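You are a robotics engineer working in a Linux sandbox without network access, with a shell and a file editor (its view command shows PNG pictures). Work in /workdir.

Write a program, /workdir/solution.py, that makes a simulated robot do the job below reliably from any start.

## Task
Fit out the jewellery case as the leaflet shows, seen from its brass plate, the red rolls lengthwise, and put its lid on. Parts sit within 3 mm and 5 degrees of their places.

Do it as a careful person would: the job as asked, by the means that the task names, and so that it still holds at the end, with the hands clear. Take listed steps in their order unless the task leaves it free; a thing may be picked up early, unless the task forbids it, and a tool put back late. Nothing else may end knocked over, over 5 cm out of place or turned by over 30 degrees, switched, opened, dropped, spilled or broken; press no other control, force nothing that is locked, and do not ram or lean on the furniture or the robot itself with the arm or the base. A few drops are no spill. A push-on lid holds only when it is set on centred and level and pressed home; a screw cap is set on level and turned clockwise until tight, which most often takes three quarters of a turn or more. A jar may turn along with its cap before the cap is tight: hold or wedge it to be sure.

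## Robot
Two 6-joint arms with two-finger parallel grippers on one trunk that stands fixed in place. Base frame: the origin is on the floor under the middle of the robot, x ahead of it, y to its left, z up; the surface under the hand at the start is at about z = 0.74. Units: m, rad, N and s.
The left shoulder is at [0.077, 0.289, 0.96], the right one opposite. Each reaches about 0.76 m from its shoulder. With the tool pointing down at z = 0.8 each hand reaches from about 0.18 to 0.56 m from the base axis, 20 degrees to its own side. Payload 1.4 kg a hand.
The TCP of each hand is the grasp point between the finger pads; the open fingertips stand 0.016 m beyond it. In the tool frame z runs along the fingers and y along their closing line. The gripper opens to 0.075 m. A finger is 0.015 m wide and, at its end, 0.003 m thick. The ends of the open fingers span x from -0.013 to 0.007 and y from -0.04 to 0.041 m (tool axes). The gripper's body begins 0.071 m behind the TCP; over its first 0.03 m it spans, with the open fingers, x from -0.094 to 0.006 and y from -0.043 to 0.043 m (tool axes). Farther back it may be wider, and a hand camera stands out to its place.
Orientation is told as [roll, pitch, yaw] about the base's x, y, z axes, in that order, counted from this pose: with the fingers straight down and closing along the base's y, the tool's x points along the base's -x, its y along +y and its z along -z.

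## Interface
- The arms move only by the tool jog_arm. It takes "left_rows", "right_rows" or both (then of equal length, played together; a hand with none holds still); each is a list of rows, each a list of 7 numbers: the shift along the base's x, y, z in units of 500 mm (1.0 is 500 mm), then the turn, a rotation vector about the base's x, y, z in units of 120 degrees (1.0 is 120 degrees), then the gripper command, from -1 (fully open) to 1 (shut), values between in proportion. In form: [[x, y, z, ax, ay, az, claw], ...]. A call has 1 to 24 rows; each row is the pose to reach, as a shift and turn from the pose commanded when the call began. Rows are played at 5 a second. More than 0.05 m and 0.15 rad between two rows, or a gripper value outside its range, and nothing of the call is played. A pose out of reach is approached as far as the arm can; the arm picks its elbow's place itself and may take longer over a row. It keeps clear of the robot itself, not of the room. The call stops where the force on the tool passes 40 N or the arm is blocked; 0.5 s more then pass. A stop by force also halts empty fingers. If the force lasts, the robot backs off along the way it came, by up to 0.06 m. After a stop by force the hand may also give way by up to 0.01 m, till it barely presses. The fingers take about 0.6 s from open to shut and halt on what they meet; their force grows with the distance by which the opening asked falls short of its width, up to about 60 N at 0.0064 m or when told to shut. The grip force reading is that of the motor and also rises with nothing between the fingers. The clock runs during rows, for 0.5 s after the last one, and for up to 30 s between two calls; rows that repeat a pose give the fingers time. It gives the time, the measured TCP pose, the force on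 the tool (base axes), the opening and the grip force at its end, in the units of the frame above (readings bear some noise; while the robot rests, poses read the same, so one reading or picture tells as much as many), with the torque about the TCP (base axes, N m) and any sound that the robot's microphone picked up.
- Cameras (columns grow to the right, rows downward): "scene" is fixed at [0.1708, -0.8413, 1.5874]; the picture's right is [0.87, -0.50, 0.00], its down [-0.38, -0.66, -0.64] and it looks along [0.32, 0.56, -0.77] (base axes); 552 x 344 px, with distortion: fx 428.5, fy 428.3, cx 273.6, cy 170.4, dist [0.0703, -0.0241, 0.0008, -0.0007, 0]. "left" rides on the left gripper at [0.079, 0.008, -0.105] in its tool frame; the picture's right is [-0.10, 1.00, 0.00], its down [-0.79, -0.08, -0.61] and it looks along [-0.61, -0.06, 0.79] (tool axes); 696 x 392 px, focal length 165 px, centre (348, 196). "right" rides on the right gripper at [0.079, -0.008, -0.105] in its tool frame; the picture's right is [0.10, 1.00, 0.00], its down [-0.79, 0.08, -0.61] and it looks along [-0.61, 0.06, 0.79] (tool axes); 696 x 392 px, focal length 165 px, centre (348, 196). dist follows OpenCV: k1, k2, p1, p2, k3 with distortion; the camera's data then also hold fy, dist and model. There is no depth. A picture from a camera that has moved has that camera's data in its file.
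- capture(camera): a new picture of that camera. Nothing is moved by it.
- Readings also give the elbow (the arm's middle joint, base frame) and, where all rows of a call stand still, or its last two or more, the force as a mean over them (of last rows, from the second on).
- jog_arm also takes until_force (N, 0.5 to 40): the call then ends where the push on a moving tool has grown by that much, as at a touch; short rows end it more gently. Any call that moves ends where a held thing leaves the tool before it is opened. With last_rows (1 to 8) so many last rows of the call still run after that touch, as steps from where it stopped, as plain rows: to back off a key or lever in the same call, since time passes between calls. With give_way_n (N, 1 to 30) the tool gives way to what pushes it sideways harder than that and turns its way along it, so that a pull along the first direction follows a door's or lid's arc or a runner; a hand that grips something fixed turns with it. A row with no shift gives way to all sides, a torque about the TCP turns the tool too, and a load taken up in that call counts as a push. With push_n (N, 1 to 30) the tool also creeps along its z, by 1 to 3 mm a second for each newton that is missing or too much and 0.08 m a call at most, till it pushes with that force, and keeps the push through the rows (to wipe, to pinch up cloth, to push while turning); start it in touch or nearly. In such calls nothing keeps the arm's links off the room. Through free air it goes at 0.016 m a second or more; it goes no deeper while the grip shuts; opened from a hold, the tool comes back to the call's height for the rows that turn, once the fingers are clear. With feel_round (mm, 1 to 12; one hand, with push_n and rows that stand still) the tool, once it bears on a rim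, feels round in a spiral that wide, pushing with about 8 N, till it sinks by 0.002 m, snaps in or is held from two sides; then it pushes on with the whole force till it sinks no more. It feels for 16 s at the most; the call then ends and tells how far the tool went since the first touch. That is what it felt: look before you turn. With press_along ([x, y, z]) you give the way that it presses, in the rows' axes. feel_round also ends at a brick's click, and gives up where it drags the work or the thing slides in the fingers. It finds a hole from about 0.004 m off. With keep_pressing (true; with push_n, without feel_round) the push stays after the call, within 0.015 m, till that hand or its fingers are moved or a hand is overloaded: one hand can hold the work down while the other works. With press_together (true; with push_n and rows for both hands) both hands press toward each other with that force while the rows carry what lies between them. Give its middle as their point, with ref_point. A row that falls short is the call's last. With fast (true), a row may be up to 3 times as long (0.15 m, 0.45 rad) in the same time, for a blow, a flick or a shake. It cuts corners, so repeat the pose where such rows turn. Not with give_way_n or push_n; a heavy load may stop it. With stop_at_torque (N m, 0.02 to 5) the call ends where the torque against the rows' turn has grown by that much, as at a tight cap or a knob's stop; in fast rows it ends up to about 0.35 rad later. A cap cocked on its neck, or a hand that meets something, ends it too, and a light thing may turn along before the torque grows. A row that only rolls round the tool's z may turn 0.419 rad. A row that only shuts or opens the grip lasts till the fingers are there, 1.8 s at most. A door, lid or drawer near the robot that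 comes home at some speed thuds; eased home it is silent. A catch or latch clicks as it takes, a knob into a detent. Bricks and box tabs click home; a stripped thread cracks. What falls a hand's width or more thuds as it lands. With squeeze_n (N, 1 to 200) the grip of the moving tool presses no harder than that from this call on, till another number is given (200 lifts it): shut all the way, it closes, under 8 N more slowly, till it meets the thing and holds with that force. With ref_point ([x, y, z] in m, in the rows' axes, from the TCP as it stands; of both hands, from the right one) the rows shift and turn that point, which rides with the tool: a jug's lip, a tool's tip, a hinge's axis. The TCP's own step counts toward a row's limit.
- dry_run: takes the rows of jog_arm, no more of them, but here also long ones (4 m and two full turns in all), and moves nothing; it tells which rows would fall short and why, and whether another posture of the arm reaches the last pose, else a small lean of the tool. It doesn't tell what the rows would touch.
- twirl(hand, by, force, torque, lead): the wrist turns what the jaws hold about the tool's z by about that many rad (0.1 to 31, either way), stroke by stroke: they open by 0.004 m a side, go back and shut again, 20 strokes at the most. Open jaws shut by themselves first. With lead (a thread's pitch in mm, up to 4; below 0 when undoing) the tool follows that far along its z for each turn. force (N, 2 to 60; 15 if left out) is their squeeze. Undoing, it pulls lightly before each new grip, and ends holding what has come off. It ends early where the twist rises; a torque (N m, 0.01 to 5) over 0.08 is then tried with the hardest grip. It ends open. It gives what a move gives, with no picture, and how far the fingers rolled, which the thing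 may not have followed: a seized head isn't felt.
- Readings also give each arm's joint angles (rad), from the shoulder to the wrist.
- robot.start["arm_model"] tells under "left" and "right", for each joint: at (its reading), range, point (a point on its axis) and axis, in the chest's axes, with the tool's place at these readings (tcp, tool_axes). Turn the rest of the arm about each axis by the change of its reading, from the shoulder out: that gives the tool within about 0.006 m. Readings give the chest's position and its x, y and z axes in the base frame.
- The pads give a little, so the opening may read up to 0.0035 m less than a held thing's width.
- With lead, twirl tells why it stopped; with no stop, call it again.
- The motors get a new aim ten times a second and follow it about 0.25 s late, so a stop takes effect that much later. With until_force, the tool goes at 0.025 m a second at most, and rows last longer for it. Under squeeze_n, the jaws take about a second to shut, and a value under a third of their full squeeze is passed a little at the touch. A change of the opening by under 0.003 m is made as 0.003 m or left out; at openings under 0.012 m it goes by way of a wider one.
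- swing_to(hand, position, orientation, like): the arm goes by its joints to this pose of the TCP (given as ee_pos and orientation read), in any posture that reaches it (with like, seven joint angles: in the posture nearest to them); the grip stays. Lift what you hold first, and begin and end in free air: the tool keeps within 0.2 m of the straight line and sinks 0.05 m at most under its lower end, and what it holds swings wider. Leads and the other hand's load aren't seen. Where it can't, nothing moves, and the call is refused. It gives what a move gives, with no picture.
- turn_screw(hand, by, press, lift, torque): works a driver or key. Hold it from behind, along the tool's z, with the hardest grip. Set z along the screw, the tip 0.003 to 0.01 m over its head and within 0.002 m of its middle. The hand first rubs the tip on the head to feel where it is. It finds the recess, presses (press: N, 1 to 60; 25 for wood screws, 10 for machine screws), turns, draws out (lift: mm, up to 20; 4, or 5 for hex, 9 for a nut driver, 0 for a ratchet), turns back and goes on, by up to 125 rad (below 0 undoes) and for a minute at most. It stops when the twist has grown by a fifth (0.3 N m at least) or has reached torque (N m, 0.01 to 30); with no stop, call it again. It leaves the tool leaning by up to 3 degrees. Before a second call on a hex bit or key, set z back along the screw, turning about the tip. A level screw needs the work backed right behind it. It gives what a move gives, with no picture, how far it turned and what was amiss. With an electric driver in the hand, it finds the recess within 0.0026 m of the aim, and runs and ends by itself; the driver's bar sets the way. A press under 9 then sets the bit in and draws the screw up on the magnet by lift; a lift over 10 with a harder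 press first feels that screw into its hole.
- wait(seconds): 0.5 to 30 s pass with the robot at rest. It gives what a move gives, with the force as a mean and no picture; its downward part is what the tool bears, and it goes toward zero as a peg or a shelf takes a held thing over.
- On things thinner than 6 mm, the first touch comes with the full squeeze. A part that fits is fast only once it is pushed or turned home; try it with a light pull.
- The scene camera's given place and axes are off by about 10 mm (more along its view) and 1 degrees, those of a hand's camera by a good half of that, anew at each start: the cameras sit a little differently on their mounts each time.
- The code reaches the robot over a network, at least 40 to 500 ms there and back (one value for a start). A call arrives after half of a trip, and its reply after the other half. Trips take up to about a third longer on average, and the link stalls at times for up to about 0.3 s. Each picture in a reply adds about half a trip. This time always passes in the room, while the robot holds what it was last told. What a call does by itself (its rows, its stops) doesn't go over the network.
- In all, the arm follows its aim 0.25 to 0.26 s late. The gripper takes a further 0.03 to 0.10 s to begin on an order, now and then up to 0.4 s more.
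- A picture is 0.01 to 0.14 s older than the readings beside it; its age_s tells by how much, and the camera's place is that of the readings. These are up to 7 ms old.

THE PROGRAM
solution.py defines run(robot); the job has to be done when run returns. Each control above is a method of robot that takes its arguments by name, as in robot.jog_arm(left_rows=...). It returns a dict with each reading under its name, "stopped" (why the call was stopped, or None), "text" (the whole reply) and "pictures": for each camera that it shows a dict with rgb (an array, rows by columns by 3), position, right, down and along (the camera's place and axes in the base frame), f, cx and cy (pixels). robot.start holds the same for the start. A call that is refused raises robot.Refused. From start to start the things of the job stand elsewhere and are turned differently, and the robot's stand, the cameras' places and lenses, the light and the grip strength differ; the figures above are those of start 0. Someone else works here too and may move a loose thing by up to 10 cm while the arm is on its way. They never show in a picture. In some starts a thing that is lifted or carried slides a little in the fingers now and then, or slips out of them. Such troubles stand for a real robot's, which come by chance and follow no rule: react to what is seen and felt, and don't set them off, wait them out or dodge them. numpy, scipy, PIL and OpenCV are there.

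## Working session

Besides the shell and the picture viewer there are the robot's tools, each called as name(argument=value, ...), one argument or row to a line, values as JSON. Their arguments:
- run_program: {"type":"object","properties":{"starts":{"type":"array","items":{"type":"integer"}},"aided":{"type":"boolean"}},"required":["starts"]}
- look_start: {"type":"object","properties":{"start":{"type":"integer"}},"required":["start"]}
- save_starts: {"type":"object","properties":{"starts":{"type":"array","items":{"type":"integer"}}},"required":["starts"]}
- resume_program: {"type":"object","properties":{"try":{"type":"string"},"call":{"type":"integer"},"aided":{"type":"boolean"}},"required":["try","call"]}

Start 0 reads:
t: 0.0
left_ee_pos: [0.3122, 0.1133, 0.9592]
left_orientation: [-0.01, 0.0, -0.012]
left_wrist_force: [0.5, -0.5, 0.2]
left_moment: [0.0, -0.03, 0.01]
left_grip_width: 0.0749
left_finger_force: 0.0
left_joint angles: [0.559, 0.297, 0.0, 1.566, 1.274, 1.562, 0.548]
left_elbow: [0.142, 0.2479, 1.2119]
right_ee_pos: [0.2882, -0.1673, 0.9874]
right_orientation: [0.009, 0.005, 0.009]
right_wrist_force: [0.1, -0.3, 0.3]
right_moment: [0.0, 0.02, -0.02]
right_grip_width: 0.0749
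right_finger_force: 0.0
right_joint angles: [0.45, 0.119, 0.0, 1.672, 1.353, 1.562, 0.442]
right_elbow: [0.106, -0.278, 1.2221]
chest position: [0.0001, 0.0, 0.9602]
chest axes: [[1.0, -0.0002, 0.0], [0.0002, 1.0, 0.0], [0.0, 0.0, 1.0]]
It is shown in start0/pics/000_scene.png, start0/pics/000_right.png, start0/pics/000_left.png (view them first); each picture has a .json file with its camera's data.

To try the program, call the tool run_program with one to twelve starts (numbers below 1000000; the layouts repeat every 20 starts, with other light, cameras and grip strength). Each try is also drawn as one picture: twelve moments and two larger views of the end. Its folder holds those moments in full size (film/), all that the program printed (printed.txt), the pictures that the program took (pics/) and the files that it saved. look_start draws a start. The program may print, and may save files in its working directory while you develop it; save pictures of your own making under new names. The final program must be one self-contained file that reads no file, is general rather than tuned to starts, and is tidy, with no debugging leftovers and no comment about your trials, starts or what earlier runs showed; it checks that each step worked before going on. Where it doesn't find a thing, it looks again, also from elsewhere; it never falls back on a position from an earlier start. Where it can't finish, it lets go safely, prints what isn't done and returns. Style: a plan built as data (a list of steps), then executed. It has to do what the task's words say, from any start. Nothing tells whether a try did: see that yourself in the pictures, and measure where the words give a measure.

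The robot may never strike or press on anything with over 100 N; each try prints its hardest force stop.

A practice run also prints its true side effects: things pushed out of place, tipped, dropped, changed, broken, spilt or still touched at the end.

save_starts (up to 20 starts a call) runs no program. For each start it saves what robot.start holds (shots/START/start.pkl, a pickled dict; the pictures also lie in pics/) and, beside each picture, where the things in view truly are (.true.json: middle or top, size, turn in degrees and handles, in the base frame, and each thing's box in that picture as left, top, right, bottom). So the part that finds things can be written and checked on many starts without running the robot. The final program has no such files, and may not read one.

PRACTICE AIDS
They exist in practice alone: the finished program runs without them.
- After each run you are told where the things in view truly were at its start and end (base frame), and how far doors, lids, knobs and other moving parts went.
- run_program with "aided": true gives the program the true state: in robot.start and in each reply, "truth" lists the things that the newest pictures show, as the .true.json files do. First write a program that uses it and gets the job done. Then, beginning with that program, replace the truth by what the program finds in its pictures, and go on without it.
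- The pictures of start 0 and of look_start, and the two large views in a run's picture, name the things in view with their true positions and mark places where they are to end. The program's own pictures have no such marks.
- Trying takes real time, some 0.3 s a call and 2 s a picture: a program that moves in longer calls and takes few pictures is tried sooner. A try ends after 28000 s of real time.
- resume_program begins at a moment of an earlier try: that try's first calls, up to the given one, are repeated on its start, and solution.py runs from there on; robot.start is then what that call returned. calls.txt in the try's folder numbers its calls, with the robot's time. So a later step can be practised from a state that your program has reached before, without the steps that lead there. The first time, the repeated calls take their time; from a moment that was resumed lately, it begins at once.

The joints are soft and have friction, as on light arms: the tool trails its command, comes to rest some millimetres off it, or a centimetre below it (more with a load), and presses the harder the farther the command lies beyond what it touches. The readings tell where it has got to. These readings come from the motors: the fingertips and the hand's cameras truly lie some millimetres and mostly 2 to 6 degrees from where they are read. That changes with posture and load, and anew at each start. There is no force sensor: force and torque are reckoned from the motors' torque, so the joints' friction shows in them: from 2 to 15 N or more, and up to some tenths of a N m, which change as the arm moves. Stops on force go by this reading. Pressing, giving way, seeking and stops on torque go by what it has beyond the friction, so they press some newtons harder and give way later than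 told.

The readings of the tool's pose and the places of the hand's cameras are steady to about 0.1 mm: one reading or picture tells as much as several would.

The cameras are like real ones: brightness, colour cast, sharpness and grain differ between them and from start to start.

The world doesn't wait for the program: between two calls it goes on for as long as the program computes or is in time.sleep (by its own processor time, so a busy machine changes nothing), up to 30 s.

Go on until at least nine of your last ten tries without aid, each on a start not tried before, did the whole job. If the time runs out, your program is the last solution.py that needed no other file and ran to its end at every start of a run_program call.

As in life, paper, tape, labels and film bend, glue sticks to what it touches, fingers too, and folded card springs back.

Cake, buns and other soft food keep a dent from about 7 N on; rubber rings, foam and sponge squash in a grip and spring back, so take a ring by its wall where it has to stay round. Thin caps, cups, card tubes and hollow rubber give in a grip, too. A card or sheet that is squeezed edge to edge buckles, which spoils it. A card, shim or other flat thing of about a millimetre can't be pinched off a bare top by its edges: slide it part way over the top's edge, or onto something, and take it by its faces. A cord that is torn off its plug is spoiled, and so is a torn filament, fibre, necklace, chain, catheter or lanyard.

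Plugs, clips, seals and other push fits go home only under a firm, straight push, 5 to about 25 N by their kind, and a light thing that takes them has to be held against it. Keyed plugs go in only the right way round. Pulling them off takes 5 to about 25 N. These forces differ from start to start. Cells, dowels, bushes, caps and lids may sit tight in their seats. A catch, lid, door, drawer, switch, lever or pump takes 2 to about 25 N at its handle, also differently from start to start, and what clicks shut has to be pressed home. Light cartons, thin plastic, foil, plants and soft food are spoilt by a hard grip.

```bash
cd /workdir; ls -laR . | head -50; cat start0/pics/*.json; nproc; free -g; python3 -V
```

```text
.:
total 16
drwxr-xr-x  4 agent agent 4096 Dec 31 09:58 .
drwxr-xr-x 22 root  root  4096 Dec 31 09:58 ..
drwxr-xr-x  2 agent agent 4096 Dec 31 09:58 pics
drwxr-xr-x  3 agent agent 4096 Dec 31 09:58 start0

./pics:
total 8
drwxr-xr-x 2 agent agent 4096 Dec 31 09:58 .
drwxr-xr-x 4 agent agent 4096 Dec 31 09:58 ..

./start0:
total 12
drwxr-xr-x 3 agent agent 4096 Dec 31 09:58 .
drwxr-xr-x 4 agent agent 4096 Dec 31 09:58 ..
drwxr-xr-x 2 agent agent 4096 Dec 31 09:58 pics

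./start0/pics:
total 1080
drwxr-xr-x 2 agent agent   4096 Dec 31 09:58 .
drwxr-xr-x 3 agent agent   4096 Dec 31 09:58 ..
-rw-r--r-- 1 agent agent    198 Jan  1  1970 000_left.json
-rw-r--r-- 1 agent agent 419625 Jan  1  1970 000_left.png
-rw-r--r-- 1 agent agent    197 Jan  1  1970 000_right.json
-rw-r--r-- 1 agent agent 368799 Jan  1  1970 000_right.png
-rw-r--r-- 1 agent agent    277 Jan  1  1970 000_scene.json
-rw-r--r-- 1 agent agent 289316 Jan  1  1970 000_scene.png
{"position": [0.2327, 0.1239, 1.0638], "right": [0.11, 0.9939, -0.0117], "down": [0.7862, -0.0798, 0.6128], "along": [0.6081, -0.0767, -0.7902], "f": 165.4, "cx": 348.0, "cy": 196.0, "age_s": 0.052}{"position": [0.2099, -0.177, 1.0931], "right": [-0.1048, 0.9945, 0.0073], "down": [0.7893, 0.0788, 0.6089], "along": [0.605, 0.0696, -0.7932], "f": 165.4, "cx": 348.0, "cy": 196.0, "age_s": 0.055}{"position": [0.1708, -0.8413, 1.5874], "right": [0.8652, -0.5015, 0.0], "down": [-0.3843, -0.663, -0.6425], "along": [0.3222, 0.5559, -0.7663], "f": 428.5, "cx": 273.6, "cy": 170.4, "fy": 428.3, "dist": [0.0703, -0.0241, 0.0008, -0.0007, 0], "model": "radial", "age_s": 0.056}2
               total        used        free      shared  buff/cache   available
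Mem:               3           0           3           0           0           3
Swap:              0           0           0
Python 3.13.15
```

View /workdir/start0/pics/000_scene.png

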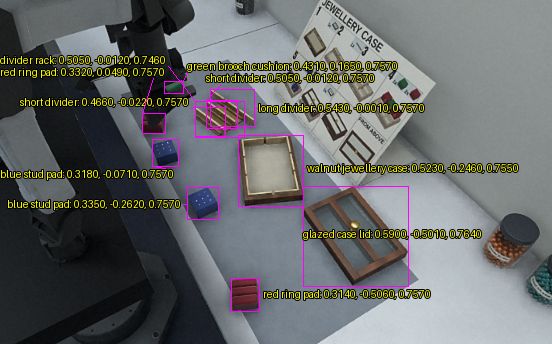

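View /workdir/start0/pics/000_right.png

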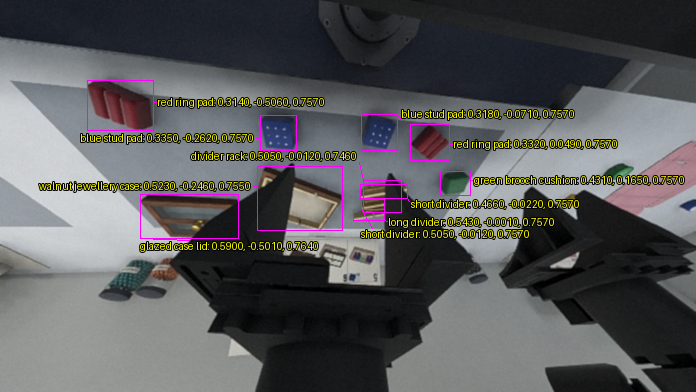

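View /workdir/start0/pics/000_left.png

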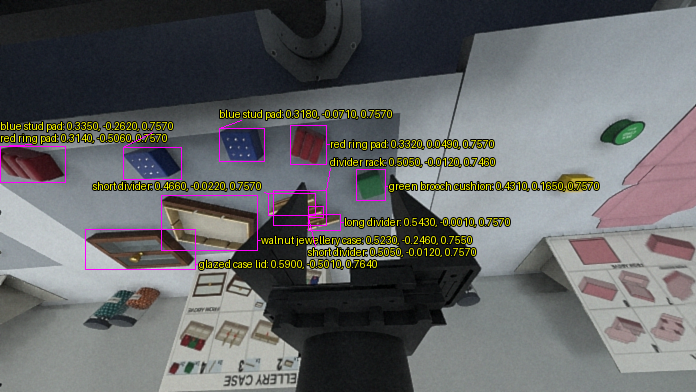

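save_starts(
  starts=[0,1,2,3,4,5,6,7,8,9,10,11,12,13,14,15,16,17,18,19],
)

```text
shots/0: start.pkl, pics/000_scene.true.json, pics/000_right.true.json, pics/000_left.true.json
shots/1: start.pkl, pics/000_scene.true.json, pics/000_right.true.json, pics/000_left.true.json
shots/2: start.pkl, pics/000_scene.true.json, pics/000_right.true.json, pics/000_left.true.json
shots/3: start.pkl, pics/000_scene.true.json, pics/000_right.true.json, pics/000_left.true.json
shots/4: start.pkl, pics/000_scene.true.json, pics/000_right.true.json, pics/000_left.true.json
shots/5: start.pkl, pics/000_scene.true.json, pics/000_right.true.json, pics/000_left.true.json
shots/6: start.pkl, pics/000_scene.true.json, pics/000_right.true.json, pics/000_left.true.json
shots/7: start.pkl, pics/000_scene.true.json, pics/000_right.true.json, pics/000_left.true.json
shots/8: start.pkl, pics/000_scene.true.json, pics/000_right.true.json, pics/000_left.true.json
shots/9: start.pkl, pics/000_scene.true.json, pics/000_right.true.json, pics/000_left.true.json
shots/10: start.pkl, pics/000_scene.true.json, pics/000_right.true.json, pics/000_left.true.json
shots/11: start.pkl, pics/000_scene.true.json, pics/000_right.true.json, pics/000_left.true.json
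shots/12: start.pkl, pics/000_scene.true.json, pics/000_right.true.json, pics/000_left.true.json
shots/13: start.pkl, pics/000_scene.true.json, pics/000_right.true.json, pics/000_left.true.json
shots/14: start.pkl, pics/000_scene.true.json, pics/000_right.true.json, pics/000_left.true.json
shots/15: start.pkl, pics/000_scene.true.json, pics/000_right.true.json, pics/000_left.true.json
shots/16: start.pkl, pics/000_scene.true.json, pics/000_right.true.json, pics/000_left.true.json
shots/17: start.pkl, pics/000_scene.true.json, pics/000_right.true.json, pics/000_left.true.json
shots/18: start.pkl, pics/000_scene.true.json, pics/000_right.true.json, pics/000_left.true.json
shots/19: start.pkl, pics/000_scene.true.json, pics/000_right.true.json, pics/000_left.true.json
```

```bash
cd /workdir; ls shots/0 shots/0/pics; cat shots/0/pics/000_scene.true.json; python3 -c "
import pickle
d=pickle.load(open('shots/0/start.pkl','rb'))
for k,v in d.items():
    if k!='pictures': print(k,v)
for k,v in d['pictures'].items():
    print(k,{a:(b if a!='rgb' else b.shape) for a,b in v.items()})
"; pip list 2>/dev/null
```

```text
shots/0:
pics
start.pkl

shots/0/pics:
000_left.json
000_left.png
000_left.true.json
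000_right.json
000_right.png
000_right.true.json
000_scene.json
000_scene.png
000_scene.true.json
{"time_s": 0.0, "things": [{"name": "walnut jewellery case", "centre": [0.523, -0.246, 0.755], "size": [0.198, 0.14, 0.031], "yaw": 67.0, "tilt": 0, "foot_top_z": [0.74, 0.771], "box": [238, 135, 303, 206]}, {"name": "long divider", "centre": [0.543, -0.001, 0.757], "size": [0.179, 0.005, 0.024], "yaw": -75.0, "tilt": 0, "foot_top_z": [0.745, 0.769], "box": [210, 89, 254, 126]}, {"name": "short divider", "centre": [0.466, -0.022, 0.757], "size": [0.12, 0.005, 0.024], "yaw": -75.0, "tilt": 0, "foot_top_z": [0.745, 0.769], "box": [195, 107, 225, 136]}, {"name": "short divider", "centre": [0.505, -0.012, 0.757], "size": [0.12, 0.005, 0.024], "yaw": -75.0, "tilt": 0, "foot_top_z": [0.745, 0.769], "box": [206, 100, 237, 128]}, {"name": "red ring pad", "centre": [0.332, 0.049, 0.757], "size": [0.053, 0.053, 0.034], "yaw": 151.0, "tilt": 0, "foot_top_z": [0.74, 0.774], "box": [142, 113, 165, 133]}, {"name": "red ring pad", "centre": [0.314, -0.506, 0.757], "size": [0.053, 0.053, 0.034], "yaw": -25.0, "tilt": 0, "foot_top_z": [0.74, 0.774], "box": [231, 278, 259, 311]}, {"name": "green brooch cushion", "centre": [0.431, 0.165, 0.757], "size": [0.053, 0.053, 0.034], "yaw": 15.0, "tilt": 0, "foot_top_z": [0.74, 0.774], "box": [164, 81, 183, 93]}, {"name": "blue stud pad", "centre": [0.335, -0.262, 0.757], "size": [0.053, 0.053, 0.034], "yaw": -90.0, "tilt": 0, "foot_top_z": [0.74, 0.774], "box": [187, 187, 218, 219]}, {"name": "blue stud pad", "centre": [0.318, -0.071, 0.757], "size": [0.053, 0.053, 0.034], "yaw": -97.0, "tilt": 0, "foot_top_z": [0.74, 0.774], "box": [152, 139, 178, 166]}, {"name": "glazed case lid", "centre": [0.59, -0.501, 0.764], "size": [0.198, 0.139, 0.048], "yaw":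 -92.0, "tilt": 0, "foot_top_z": [0.74, 0.788], "box": [303, 186, 408, 286]}, {"name": "divider rack", "centre": [0.505, -0.012, 0.746], "size": [0.1, 0.104, 0.012], "yaw": -75.0, "tilt": 0, "foot_top_z": [0.74, 0.752], "box": [195, 101, 244, 137]}]}stopped None
text t: 0.0
left_ee_pos: [0.3122, 0.1133, 0.9592]
left_orientation: [-0.01, 0.0, -0.012]
left_wrist_force: [0.5, -0.5, 0.2]
left_moment: [0.0, -0.03, 0.01]
left_grip_width: 0.0749
left_finger_force: 0.0
left_joint angles: [0.559, 0.297, 0.0, 1.566, 1.274, 1.562, 0.548]
left_elbow: [0.142, 0.2479, 1.2119]
right_ee_pos: [0.2882, -0.1673, 0.9874]
right_orientation: [0.009, 0.005, 0.009]
right_wrist_force: [0.1, -0.3, 0.3]
right_moment: [0.0, 0.02, -0.02]
right_grip_width: 0.0749
right_finger_force: 0.0
right_joint angles: [0.45, 0.119, 0.0, 1.672, 1.353, 1.562, 0.442]
right_elbow: [0.106, -0.278, 1.2221]
chest position: [0.0001, 0.0, 0.9602]
chest axes: [[1.0, -0.0002, 0.0], [0.0002, 1.0, 0.0], [0.0, 0.0, 1.0]]
t 0.0
left_ee_pos [0.3122, 0.1133, 0.9592]
left_orientation [-0.01, 0.0, -0.012]
left_wrist_force [0.5, -0.5, 0.2]
left_moment [0.0, -0.03, 0.01]
left_grip_width 0.0749
left_finger_force 0.0
left_joint angles [0.559, 0.297, 0.0, 1.566, 1.274, 1.562, 0.548]
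left_elbow [0.142, 0.2479, 1.2119]
right_ee_pos [0.2882, -0.1673, 0.9874]
right_orientation [0.009, 0.005, 0.009]
right_wrist_force [0.1, -0.3, 0.3]
right_moment [0.0, 0.02, -0.02]
right_grip_width 0.0749
right_finger_force 0.0
right_joint angles [0.45, 0.119, 0.0, 1.672, 1.353, 1.562, 0.442]
right_elbow [0.106, -0.278, 1.2221]
chest position [0.0001, 0.0, 0.9602]
chest axes [[1.0, -0.0002, 0.0], [0.0002, 1.0, 0.0], [0.0, 0.0, 1.0]]
arm_model {'left': {'at': [0.5592, 0.29671, 0.0, 1.56591, 1.27392, 1.56172, 0.54786], 'range': [[-2.58309, 3.01942], [-1.53589, 2.05949], [0.0, 0.0], [0.03491, 3.05433], [-1.53589, 1.53589], [0.03491, 3.10669], [-2.05949, 2.05949]], 'point': [[0.06, 0.3, -0.0409], [0.0769, 0.2894, 0.0], [0.0769, 0.2894, 0.0], [0.1423, 0.2484, 0.2525], [0.3559, 0.1148, 0.2395], [0.3897, 0.0936, 0.1657], [0.3562, 0.1142, 0.1302]], 'axis': [[0.0, 0.0, -1.0], [0.5306, 0.8476, 0.0], [0.0, 0.0, 0.0], [0.5306, 0.8476, 0.0], [0.5306, 0.8476, 0.0], [0.8476, -0.5306, 0.0051], [0.0006, 0.0104, 0.9999]], 'slides': [False, False, False, False, False, False, False], 'tcp': [0.3121, 0.1134, -0.0008], 'tool_axes': [[-0.9999, 0.0115, 0.0005], [0.0115, 0.9999, -0.0104], [-0.0006, -0.0104, -0.9999]]}, 'right': {'at': [0.4496, 0.11781, 0.0, 1.6722, 1.35228, 1.56137, 0.44122], 'range': [[-2.58309, 3.01942], [-1.53589, 2.05949], [0.0, 0.0], [0.03491, 3.05433], [-1.53589, 1.53589], [0.03491, 3.10669], [-2.05949, 2.05949]], 'point': [[0.06, -0.3, -0.0409], [0.078, -0.2913, 0.0], [0.078, -0.2913, 0.0], [0.106, -0.2778, 0.2622], [0.3331, -0.1682, 0.2674], [0.3686, -0.1511, 0.1934], [0.3329, -0.1679, 0.1581]], 'axis': [[0.0, 0.0, 1.0], [-0.4347, 0.9006, 0.0], [0.0, 0.0, 0.0], [-0.4347, 0.9006, 0.0], [-0.4347, 0.9006, 0.0], [-0.9006, -0.4347, 0.0009], [-0.0049, 0.0081, -1.0]], 'slides':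 [False, False, False, False, False, False, False], 'tcp': [0.2882, -0.1672, 0.0273], 'tool_axes': [[-1.0, -0.0084, 0.0048], [-0.0084, 0.9999, 0.0082], [-0.0049, 0.0081, -1.0]]}}
scene {'position': array([ 0.1708, -0.8413,  1.5874]), 'right': array([ 0.8652, -0.5015,  0.    ]), 'down': array([-0.3843, -0.663 , -0.6425]), 'along': array([ 0.3222,  0.5559, -0.7663]), 'f': 428.5, 'cx': 273.6, 'cy': 170.4, 'fy': 428.3, 'dist': array([ 0.0703, -0.0241,  0.0008, -0.0007,  0.    ]), 'model': 'radial', 'age_s': 0.056, 'rgb': (344, 552, 3)}
right {'position': array([ 0.2099, -0.177 ,  1.0931]), 'right': array([-0.1048,  0.9945,  0.0073]), 'down': array([0.7893, 0.0788, 0.6089]), 'along': array([ 0.605 ,  0.0696, -0.7932]), 'f': 165.4, 'cx': 348.0, 'cy': 196.0, 'age_s': 0.055, 'rgb': (392, 696, 3)}
left {'position': array([0.2327, 0.1239, 1.0638]), 'right': array([ 0.11  ,  0.9939, -0.0117]), 'down': array([ 0.7862, -0.0798,  0.6128]), 'along': array([ 0.6081, -0.0767, -0.7902]), 'f': 165.4, 'cx': 348.0, 'cy': 196.0, 'age_s': 0.052, 'rgb': (392, 696, 3)}
```

```bash
cd /workdir; mkdir -p v; python3 -c "
from PIL import Image
for g in range(2):
  W=Image.new('RGB',(552*3,344*4))
  for i in range(10):
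    W.paste(Image.open(f'shots/{g*10+i}/pics/000_scene.png'),(552*(i%3),344*(i//3)))
  W.save(f'v/all{g}.png')
Image.open('shots/0/pics/000_scene.png').resize((552*3,344*3),Image.LANCZOS).save('v/s0.png')
"
```

```text
(no output)
```

View /workdir/v/s0.png

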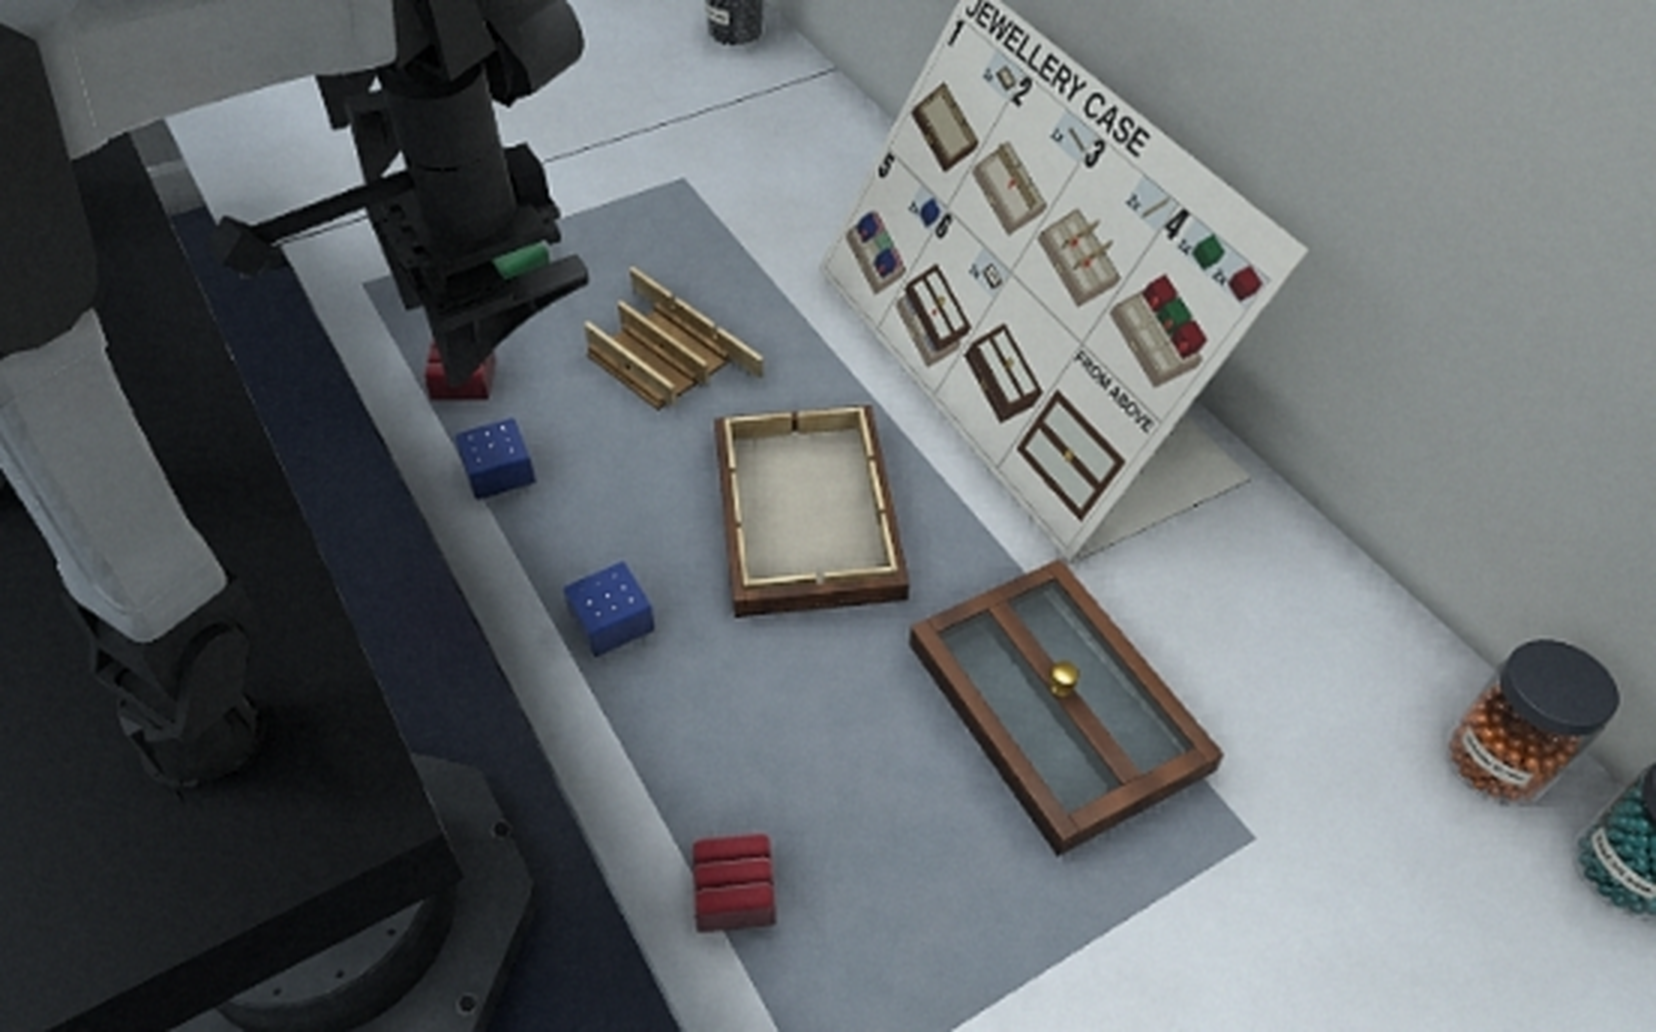

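View /workdir/v/all0.png

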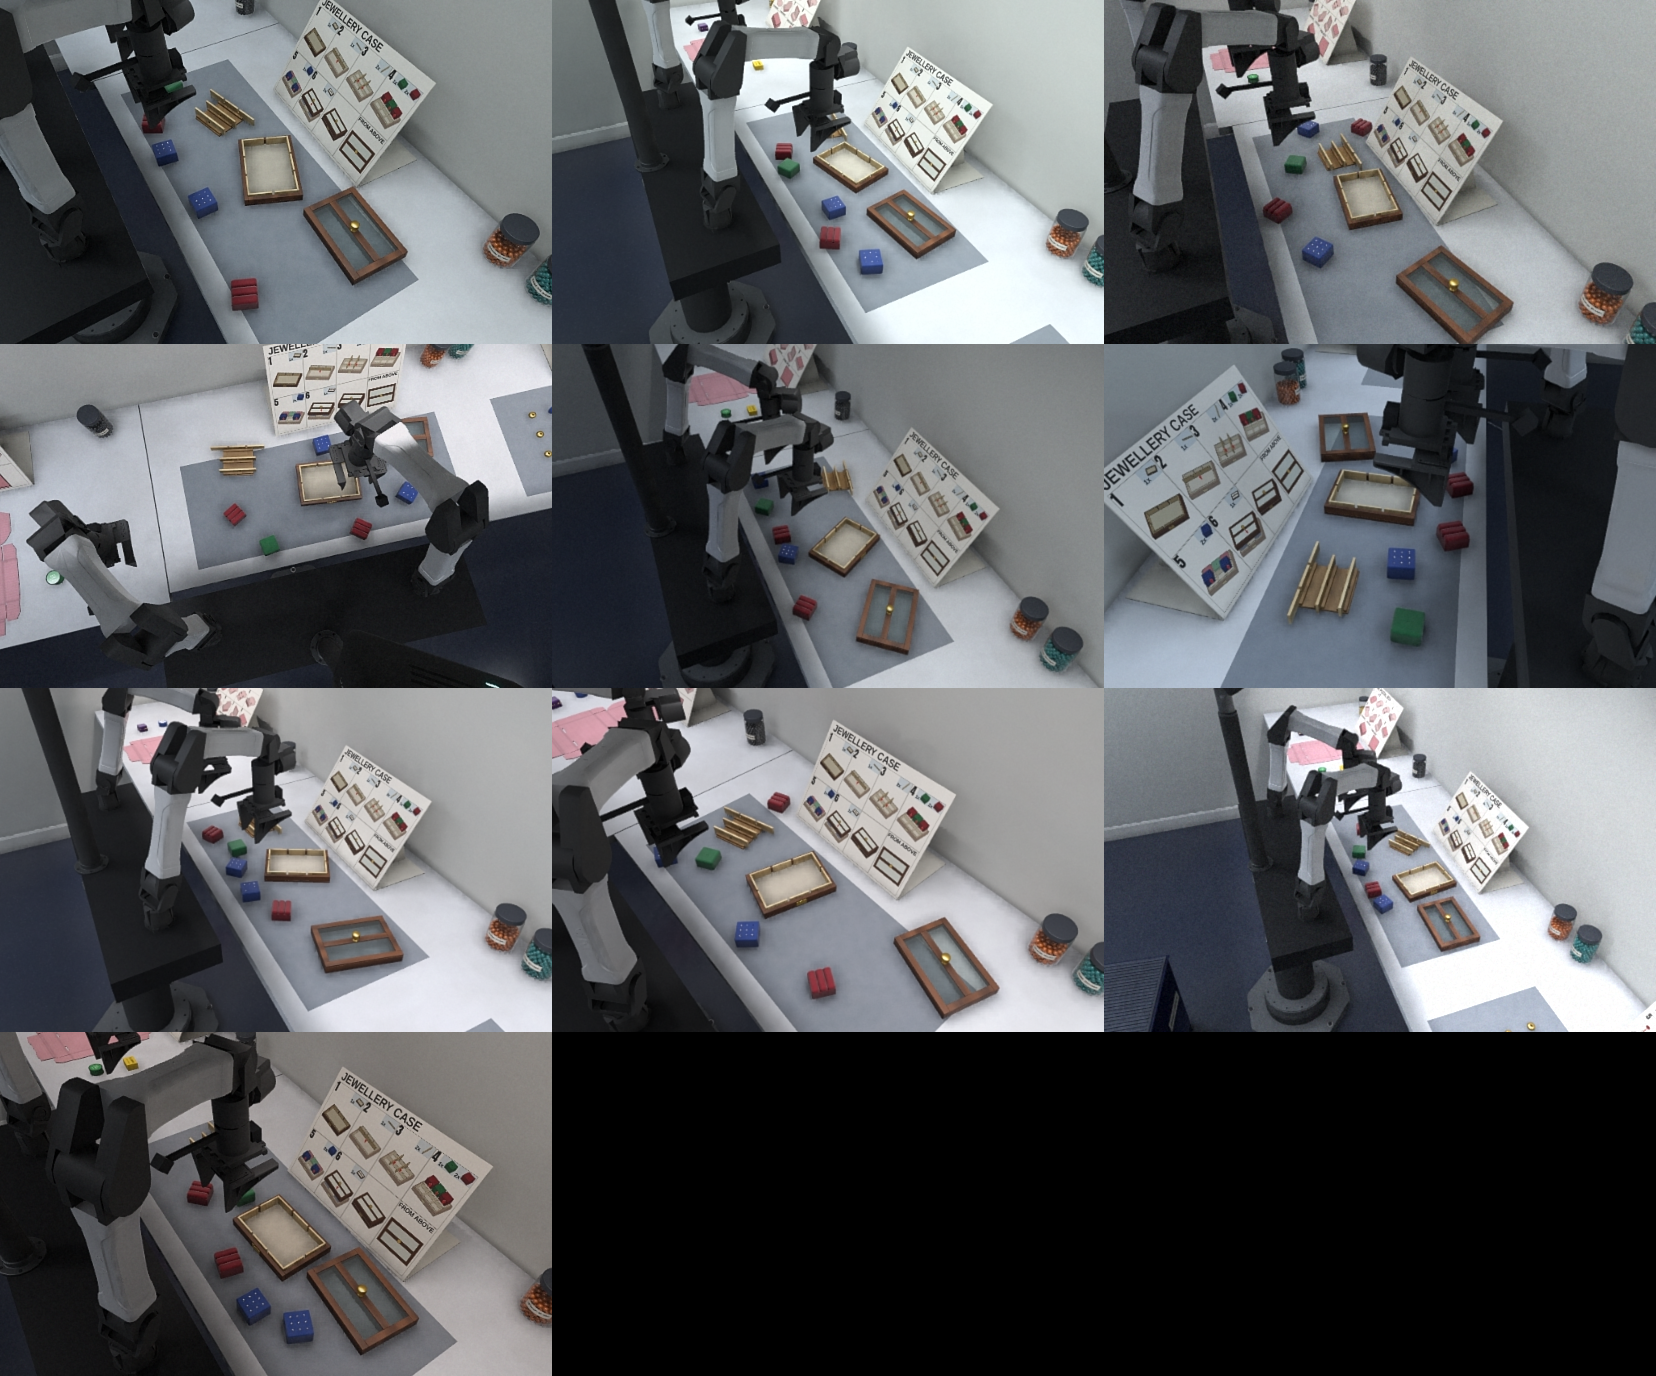

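View /workdir/v/all1.png

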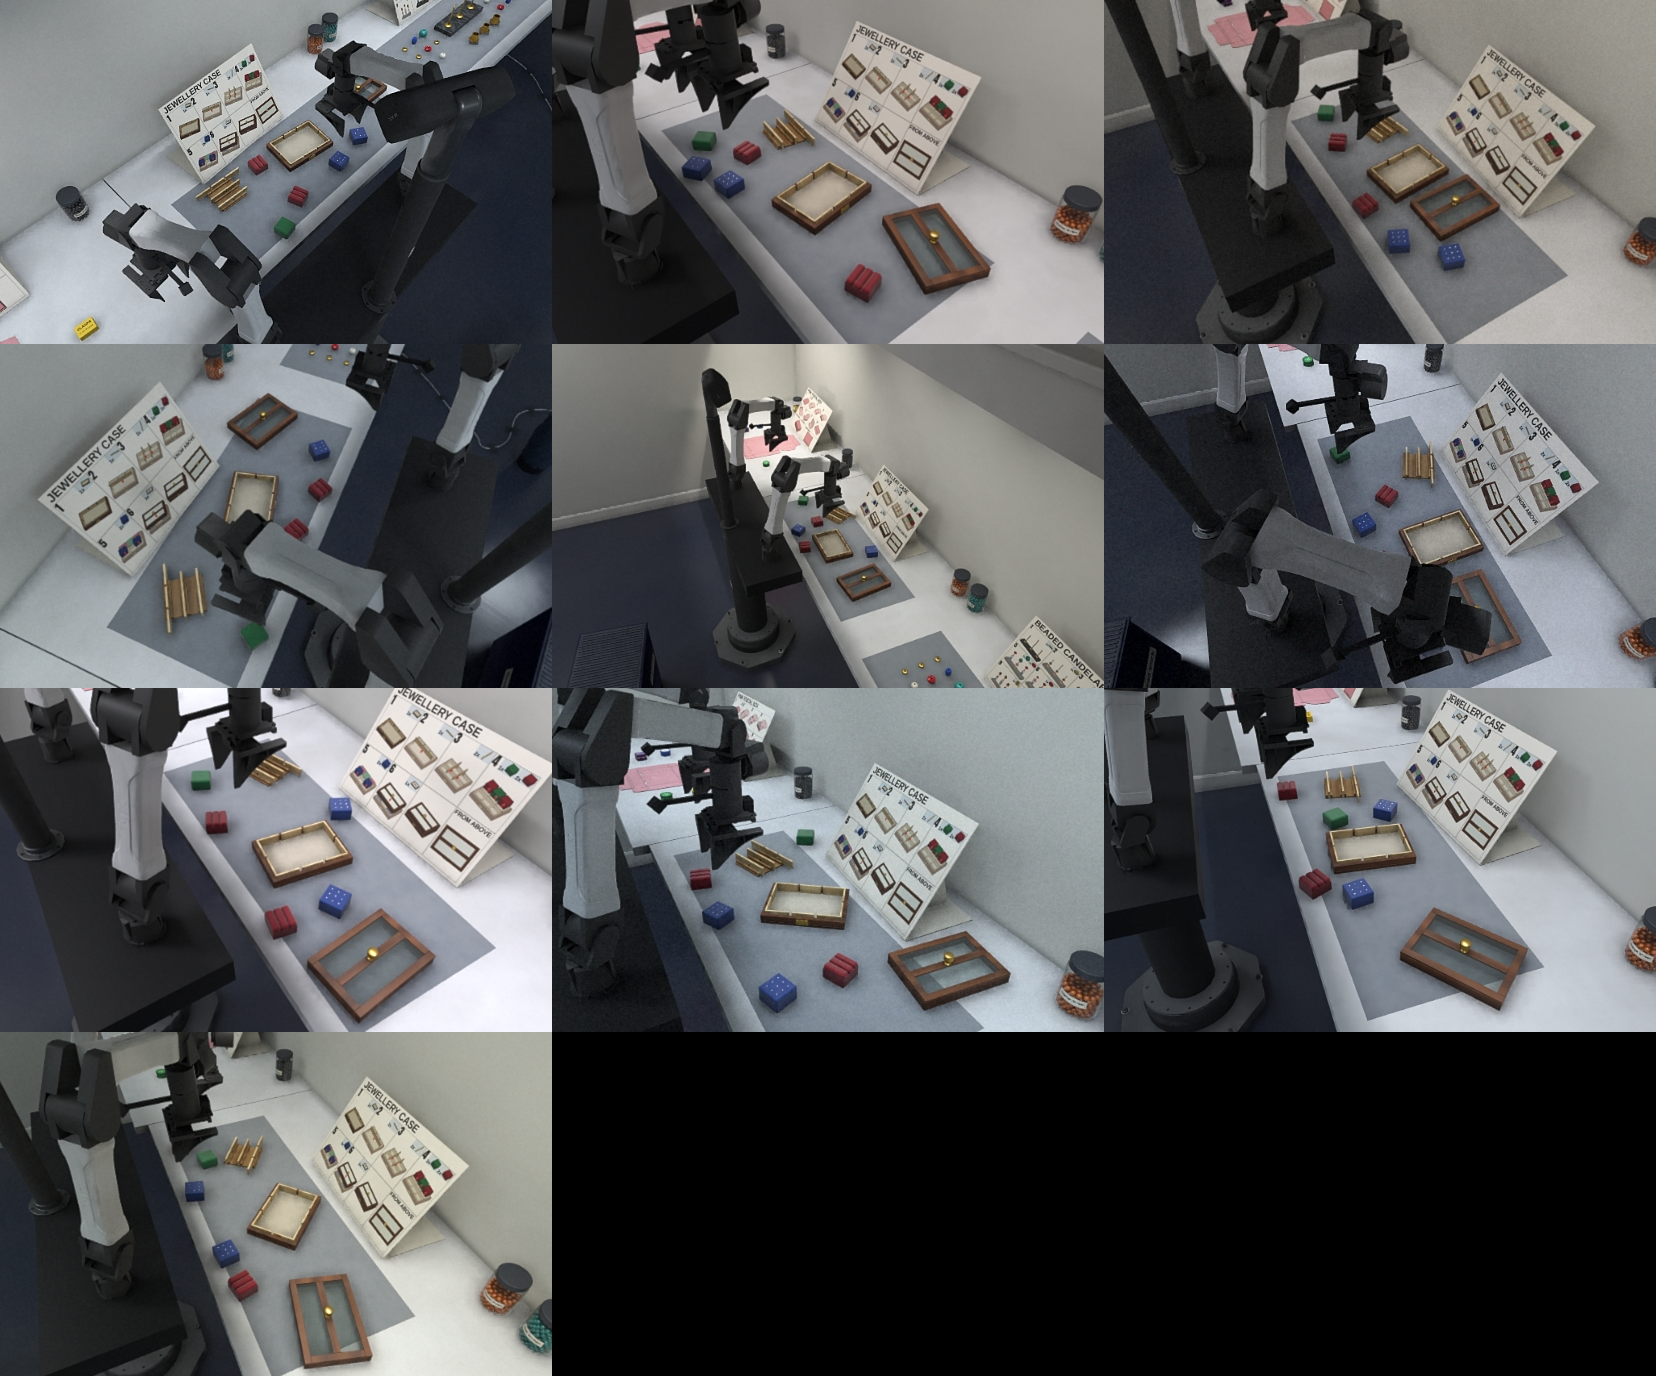

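```bash
cd /workdir; python3 -c "
import json,pickle
for s in range(20):
  T={}
  for c in ['scene','left','right']:
    for t in json.load(open(f'shots/{s}/pics/000_{c}.true.json'))['things']:
      T[(t['name'],tuple(t.get('centre',t.get('top'))))]=t
  d=pickle.load(open(f'shots/{s}/start.pkl','rb'))
  print('---',s,d['left_ee_pos'],d['right_ee_pos'],d['pictures']['scene']['position'],d['pictures']['scene']['f'],d['pictures']['left']['f'],d['pictures']['right']['f'],d['chest position'], d['pictures']['right'].get('dist'))
  for k,t in sorted(T.items()): print('  ',k[0],k[1],t['yaw'],t['size'] if s<2 or 'case' in k[0] else '', [x for x in t if x not in('name','centre','size','yaw','tilt','foot_top_z','box')])
"; python3 -c "
import numpy,scipy,cv2,PIL;print(numpy.__version__,scipy.__version__,cv2.__version__,PIL.__version__)"; python3 -c "import matplotlib"; python3 -c "import mujoco"; python3 -c "import torch"; which gcc g++
```

```text
--- 0 [0.3122, 0.1133, 0.9592] [0.2882, -0.1673, 0.9874] [ 0.1708 -0.8413  1.5874] 428.5 165.4 165.4 [0.0001, 0.0, 0.9602] None
   blue stud pad (0.318, -0.071, 0.757) -97.0 [0.053, 0.053, 0.034] []
   blue stud pad (0.335, -0.262, 0.757) -90.0 [0.053, 0.053, 0.034] []
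   divider rack (0.505, -0.012, 0.746) -75.0 [0.1, 0.104, 0.012] []
   glazed case lid (0.59, -0.501, 0.764) -92.0 [0.198, 0.139, 0.048] []
   green brooch cushion (0.431, 0.165, 0.757) 15.0 [0.053, 0.053, 0.034] []
   long divider (0.543, -0.001, 0.757) -75.0 [0.179, 0.005, 0.024] []
   red ring pad (0.314, -0.506, 0.757) -25.0 [0.053, 0.053, 0.034] []
   red ring pad (0.332, 0.049, 0.757) 151.0 [0.053, 0.053, 0.034] []
   short divider (0.466, -0.022, 0.757) -75.0 [0.12, 0.005, 0.024] []
   short divider (0.505, -0.012, 0.757) -75.0 [0.12, 0.005, 0.024] []
   walnut jewellery case (0.523, -0.246, 0.755) 67.0 [0.198, 0.14, 0.031] []
--- 1 [0.287, 0.4268, 0.9546] [0.3137, -0.2398, 0.9831] [-0.0504 -1.1133  1.6238] 458.5 165.4 165.4 [-0.0, 0.0002, 0.96] None
   blue stud pad (0.371, -0.493, 0.757) 69.0 [0.053, 0.053, 0.034] []
   blue stud pad (0.374, -0.281, 0.757) -180.0 [0.053, 0.053, 0.034] []
   glazed case lid (0.537, -0.415, 0.764) -80.0 [0.198, 0.139, 0.048] []
   green brooch cushion (0.328, -0.062, 0.757) -150.0 [0.053, 0.053, 0.034] []
   green reel (0.37, 0.7, 0.75) -80.0 [0.044, 0.044, 0.02] []
   long divider (0.579, 0.097, 0.757) -99.0 [0.179, 0.005, 0.024] []
   red ring pad (0.317, -0.378, 0.757) 60.0 [0.053, 0.053, 0.034] []
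   red ring pad (0.347, 0.03, 0.757) -27.0 [0.053, 0.053, 0.034] []
   short divider (0.5, 0.109, 0.757) -99.0 [0.12, 0.005, 0.024] []
   short divider (0.539, 0.103, 0.757) -99.0 [0.12, 0.005, 0.024] []
   walnut jewellery case (0.509, -0.125, 0.755) 106.0 [0.198, 0.14, 0.031] []
   yellow carton (0.48, 0.68, 0.751) -95.0 [0.05, 0.036, 0.022] []
--- 2 [0.2872, 0.1728, 1.0257] [0.3249, -0.0807, 0.9581] [ 0.226  -0.9643  1.4762] 427.7 165.4 165.4 [0.0, 0.0001, 0.9599] None
   blue stud pad (0.354, -0.301, 0.757) 127.0  []
   blue stud pad (0.472, 0.233, 0.757) 127.0  []
   divider rack (0.518, 0.058, 0.746) -89.0  []
   glazed case lid (0.583, -0.509, 0.764) 107.0 [0.198, 0.139, 0.048] []
   green brooch cushion (0.386, 0.052, 0.757) -121.0  []
   leaflet (0.734, -0.099, 0.873) -86.0  []
   long divider (0.558, 0.059, 0.757) -89.0  []
   red ring pad (0.298, -0.124, 0.757) -146.0  []
   red ring pad (0.639, 0.178, 0.757) -148.0  []
   short divider (0.478, 0.058, 0.757) -89.0  []
   short divider (0.518, 0.058, 0.757) -89.0  []
   walnut jewellery case (0.527, -0.156, 0.755) 84.0 [0.198, 0.14, 0.031] []
--- 3 [0.2644, 0.4579, 1.0124] [0.3537, -0.1705, 0.9579] [0.1314 0.1076 1.9106] 367.5 165.4 165.4 [0.0002, 0.0, 0.9601] None
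   blue stud pad (0.337, -0.379, 0.757) -45.0  []
   blue stud pad (0.557, -0.154, 0.757) 93.0  []
   divider rack (0.573, 0.13, 0.746) -101.0  []
   glazed case lid (0.518, -0.405, 0.764) 82.0 [0.198, 0.139, 0.048] []
   green brooch cushion (0.269, 0.09, 0.757) 100.0  []
   green reel (0.32, 0.75, 0.75) -80.0  []
   leaflet (0.726, -0.221, 0.873) -89.0  []
   long divider (0.612, 0.123, 0.757) -101.0  []
   red ring pad (0.257, -0.204, 0.757) -128.0  []
   red ring pad (0.39, 0.177, 0.757) 120.0  []
   short divider (0.533, 0.137, 0.757) -101.0  []
   short divider (0.573, 0.13, 0.757) -101.0  []
   walnut jewellery case (0.431, -0.143, 0.755) -96.0 [0.198, 0.14, 0.031] []
   yellow carton (0.43, 0.73, 0.751) -95.0  []
--- 4 [0.3119, 0.1043, 0.9593] [0.3, -0.145, 0.9581] [ 0.0181 -1.0373  1.8297] 458.5 165.4 165.4 [0.0001, 0.0001, 0.9599] None
   blue stud pad (0.289, -0.162, 0.757) 144.0  []
   blue stud pad (0.315, 0.21, 0.757) -94.0  []
   divider rack (0.579, 0.114, 0.746) -105.0  []
   glazed case lid (0.469, -0.472, 0.764) 50.0 [0.198, 0.139, 0.048] []
   green brooch cushion (0.286, 0.07, 0.757) -43.0  []
   leaflet (0.73, -0.225, 0.873) -88.0  []
   long divider (0.618, 0.103, 0.757) -105.0  []
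   red ring pad (0.264, -0.362, 0.757) 131.0  []
   red ring pad (0.297, -0.074, 0.757) 172.0  []
   short divider (0.541, 0.125, 0.757) -105.0  []
   short divider (0.579, 0.114, 0.757) -105.0  []
   walnut jewellery case (0.467, -0.193, 0.755) 29.0 [0.198, 0.14, 0.031] []
--- 5 [0.3049, 0.1369, 0.9991] [0.2661, -0.0657, 0.9906] [0.3078 0.6865 1.4122] 458.5 165.4 165.4 [0.0002, -0.0, 0.96] None
   blue stud pad (0.304, -0.312, 0.757) -124.0  []
   blue stud pad (0.358, 0.076, 0.757) 6.0  []
   divider rack (0.487, 0.148, 0.746) -90.0  []
   glazed case lid (0.567, -0.36, 0.764) 107.0 [0.198, 0.139, 0.048] []
   green brooch cushion (0.328, 0.215, 0.757) 178.0  []
   long divider (0.527, 0.148, 0.757) -90.0  []
   red ring pad (0.261, -0.195, 0.757) -153.0  []
   red ring pad (0.265, -0.021, 0.757) -156.0  []
   short divider (0.447, 0.148, 0.757) -90.0  []
   short divider (0.487, 0.148, 0.757) -90.0  []
   walnut jewellery case (0.445, -0.123, 0.755) -1.0 [0.198, 0.14, 0.031] []
--- 6 [0.3081, 0.1223, 0.9602] [0.349, -0.1838, 0.9582] [-0.0524 -1.129   1.6534] 458.5 165.4 165.4 [0.0001, 0.0, 0.9601] None
   blue stud pad (0.339, -0.194, 0.757) -16.0  []
   blue stud pad (0.347, -0.073, 0.757) 44.0  []
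   divider rack (0.514, 0.13, 0.746) -84.0  []
   glazed case lid (0.498, -0.492, 0.764) 165.0 [0.198, 0.139, 0.048] []
   green brooch cushion (0.389, 0.023, 0.757) -92.0  []
   leaflet (0.768, -0.131, 0.873) -91.0  []
   long divider (0.553, 0.134, 0.757) -84.0  []
   red ring pad (0.346, 0.136, 0.757) -154.0  []
   red ring pad (0.384, -0.305, 0.757) 60.0  []
   short divider (0.474, 0.126, 0.757) -84.0  []
   short divider (0.514, 0.13, 0.757) -84.0  []
   walnut jewellery case (0.523, -0.14, 0.755) 151.0 [0.198, 0.14, 0.031] []
--- 7 [0.3475, 0.1872, 0.9587] [0.2552, -0.0881, 1.0007] [ 0.1082 -0.7986  1.6678] 447.9 165.4 165.4 [0.0001, -0.0001, 0.9601] None
   blue stud pad (0.315, 0.133, 0.757) 159.0  []
   blue stud pad (0.342, -0.225, 0.757) 141.0  []
   divider rack (0.526, 0.092, 0.746) -72.0  []
   glazed case lid (0.632, -0.572, 0.764) 74.0 [0.198, 0.139, 0.048] []
   green brooch cushion (0.397, 0.047, 0.757) 122.0  []
   long divider (0.564, 0.104, 0.757) -72.0  []
   red ring pad (0.395, -0.431, 0.757) 63.0  []
   red ring pad (0.68, 0.111, 0.757) 113.0  []
   short divider (0.488, 0.079, 0.757) -72.0  []
   short divider (0.526, 0.092, 0.757) -72.0  []
   walnut jewellery case (0.515, -0.164, 0.755) -14.0 [0.198, 0.14, 0.031] []
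--- 8 [0.3012, 0.1394, 0.9585] [0.2979, -0.1474, 0.9839] [-0.0764 -1.3326  1.9054] 458.5 165.4 165.4 [-0.0002, -0.0002, 0.96] None
   blue stud pad (0.317, -0.024, 0.757) -39.0  []
   blue stud pad (0.33, -0.239, 0.757) -161.0  []
   divider rack (0.544, 0.07, 0.746) -58.0  []
   glazed case lid (0.506, -0.392, 0.764) 90.0 [0.198, 0.139, 0.048] []
   green brooch cushion (0.341, 0.076, 0.757) 66.0  []
   long divider (0.578, 0.091, 0.757) -58.0  []
   red ring pad (0.322, -0.155, 0.757) 176.0  []
   red ring pad (0.404, 0.224, 0.757) -105.0  []
   short divider (0.511, 0.049, 0.757) -58.0  []
   short divider (0.544, 0.07, 0.757) -58.0  []
   walnut jewellery case (0.519, -0.17, 0.755) 7.0 [0.198, 0.14, 0.031] []
--- 9 [0.2848, 0.425, 0.955] [0.2871, -0.1686, 0.9973] [ 0.0638 -0.675   1.584 ] 443.8 165.4 165.4 [-0.0, 0.0002, 0.9598] None
   blue stud pad (0.293, -0.283, 0.757) -90.0  []
   blue stud pad (0.343, -0.368, 0.757) -115.0  []
   divider rack (0.461, 0.197, 0.746) -85.0  []
   glazed case lid (0.492, -0.382, 0.764) -95.0 [0.198, 0.139, 0.048] []
   green brooch cushion (0.435, 0.001, 0.757) -95.0  []
   green reel (0.32, 0.75, 0.75) -80.0  []
   leaflet (0.689, -0.188, 0.873) -88.0  []
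   long divider (0.501, 0.201, 0.757) -85.0  []
   red ring pad (0.303, -0.161, 0.757) -13.0  []
   red ring pad (0.348, 0.06, 0.757) 134.0  []
   short divider (0.421, 0.194, 0.757) -85.0  []
   short divider (0.461, 0.197, 0.757) -85.0  []
   walnut jewellery case (0.444, -0.157, 0.755) -87.0 [0.198, 0.14, 0.031] []
   yellow carton (0.43, 0.73, 0.751) -95.0  []
--- 10 [0.3104, 0.3688, 0.9566] [0.3236, -0.3175, 0.9816] [-0.1934  0.5193  2.0207] 458.5 165.4 165.4 [0.0, 0.0, 0.9601] None
   blue stud pad (0.359, -0.34, 0.757) 5.0  []
   blue stud pad (0.383, -0.477, 0.757) -123.0  []
   glazed case lid (0.532, -0.656, 0.764) -90.0 [0.198, 0.139, 0.048] []
   green brooch cushion (0.309, -0.017, 0.757) 101.0  []
   green reel (0.37, 0.6, 0.75) -80.0  []
   long divider (0.587, 0.018, 0.757) -93.0  []
2.3.5 1.16.1 4.12.0 12.3.0Traceback (most recent call last):
  File "<string>", line 10, in <module>
    for k,t in sorted(T.items()): print('  ',k[0],k[1],t['yaw'],t['size'] if s<2 or 'case' in k[0] else '', [x for x in t if x not in('name','centre','size','yaw','tilt','foot_top_z','box')])
                                                       ~^^^^^^^
KeyError: 'yaw'
Traceback (most recent call last):
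  File "<string>", line 1, in <module>
    import matplotlib
ModuleNotFoundError: No module named 'matplotlib'
Traceback (most recent call last):
  File "<string>", line 1, in <module>
    import torch
ModuleNotFoundError: No module named 'torch'
which: no gcc in (/usr/local/sbin:/usr/local/bin:/usr/sbin:/usr/bin:/sbin:/bin)
which: no g++ in (/usr/local/sbin:/usr/local/bin:/usr/sbin:/usr/bin:/sbin:/bin)
```

look_start(
  start=16,
)

```text
t: 0.0
left_ee_pos: [0.2768, 0.4414, 1.0]
left_orientation: [0.003, 0.005, 0.009]
left_wrist_force: [-0.5, 1.3, -0.8]
left_moment: [0.01, 0.01, 0.01]
left_grip_width: 0.0751
left_finger_force: 0.0
left_joint angles: [-0.496, 0.098, 0.0, 1.644, 1.401, 1.576, -0.485]
left_elbow: [0.1, 0.3219, 1.2231]
right_ee_pos: [0.3016, -0.1387, 1.0055]
right_orientation: [0.011, 0.004, 0.009]
right_wrist_force: [0.2, -0.5, -0.1]
right_moment: [-0.02, -0.02, 0.02]
right_grip_width: 0.0751
right_finger_force: 0.1
right_joint angles: [0.51, 0.218, 0.0, 1.484, 1.438, 1.559, 0.501]
right_elbow: [0.1271, -0.262, 1.218]
chest position: [-0.0002, -0.0001, 0.96]
chest axes: [[1.0, -0.0002, 0.0], [0.0002, 1.0, 0.0], [0.0, 0.0, 1.0]]
pictures: runs/002_start16/pics/000_scene.png, runs/002_start16/pics/000_right.png, runs/002_start16/pics/000_left.png
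```

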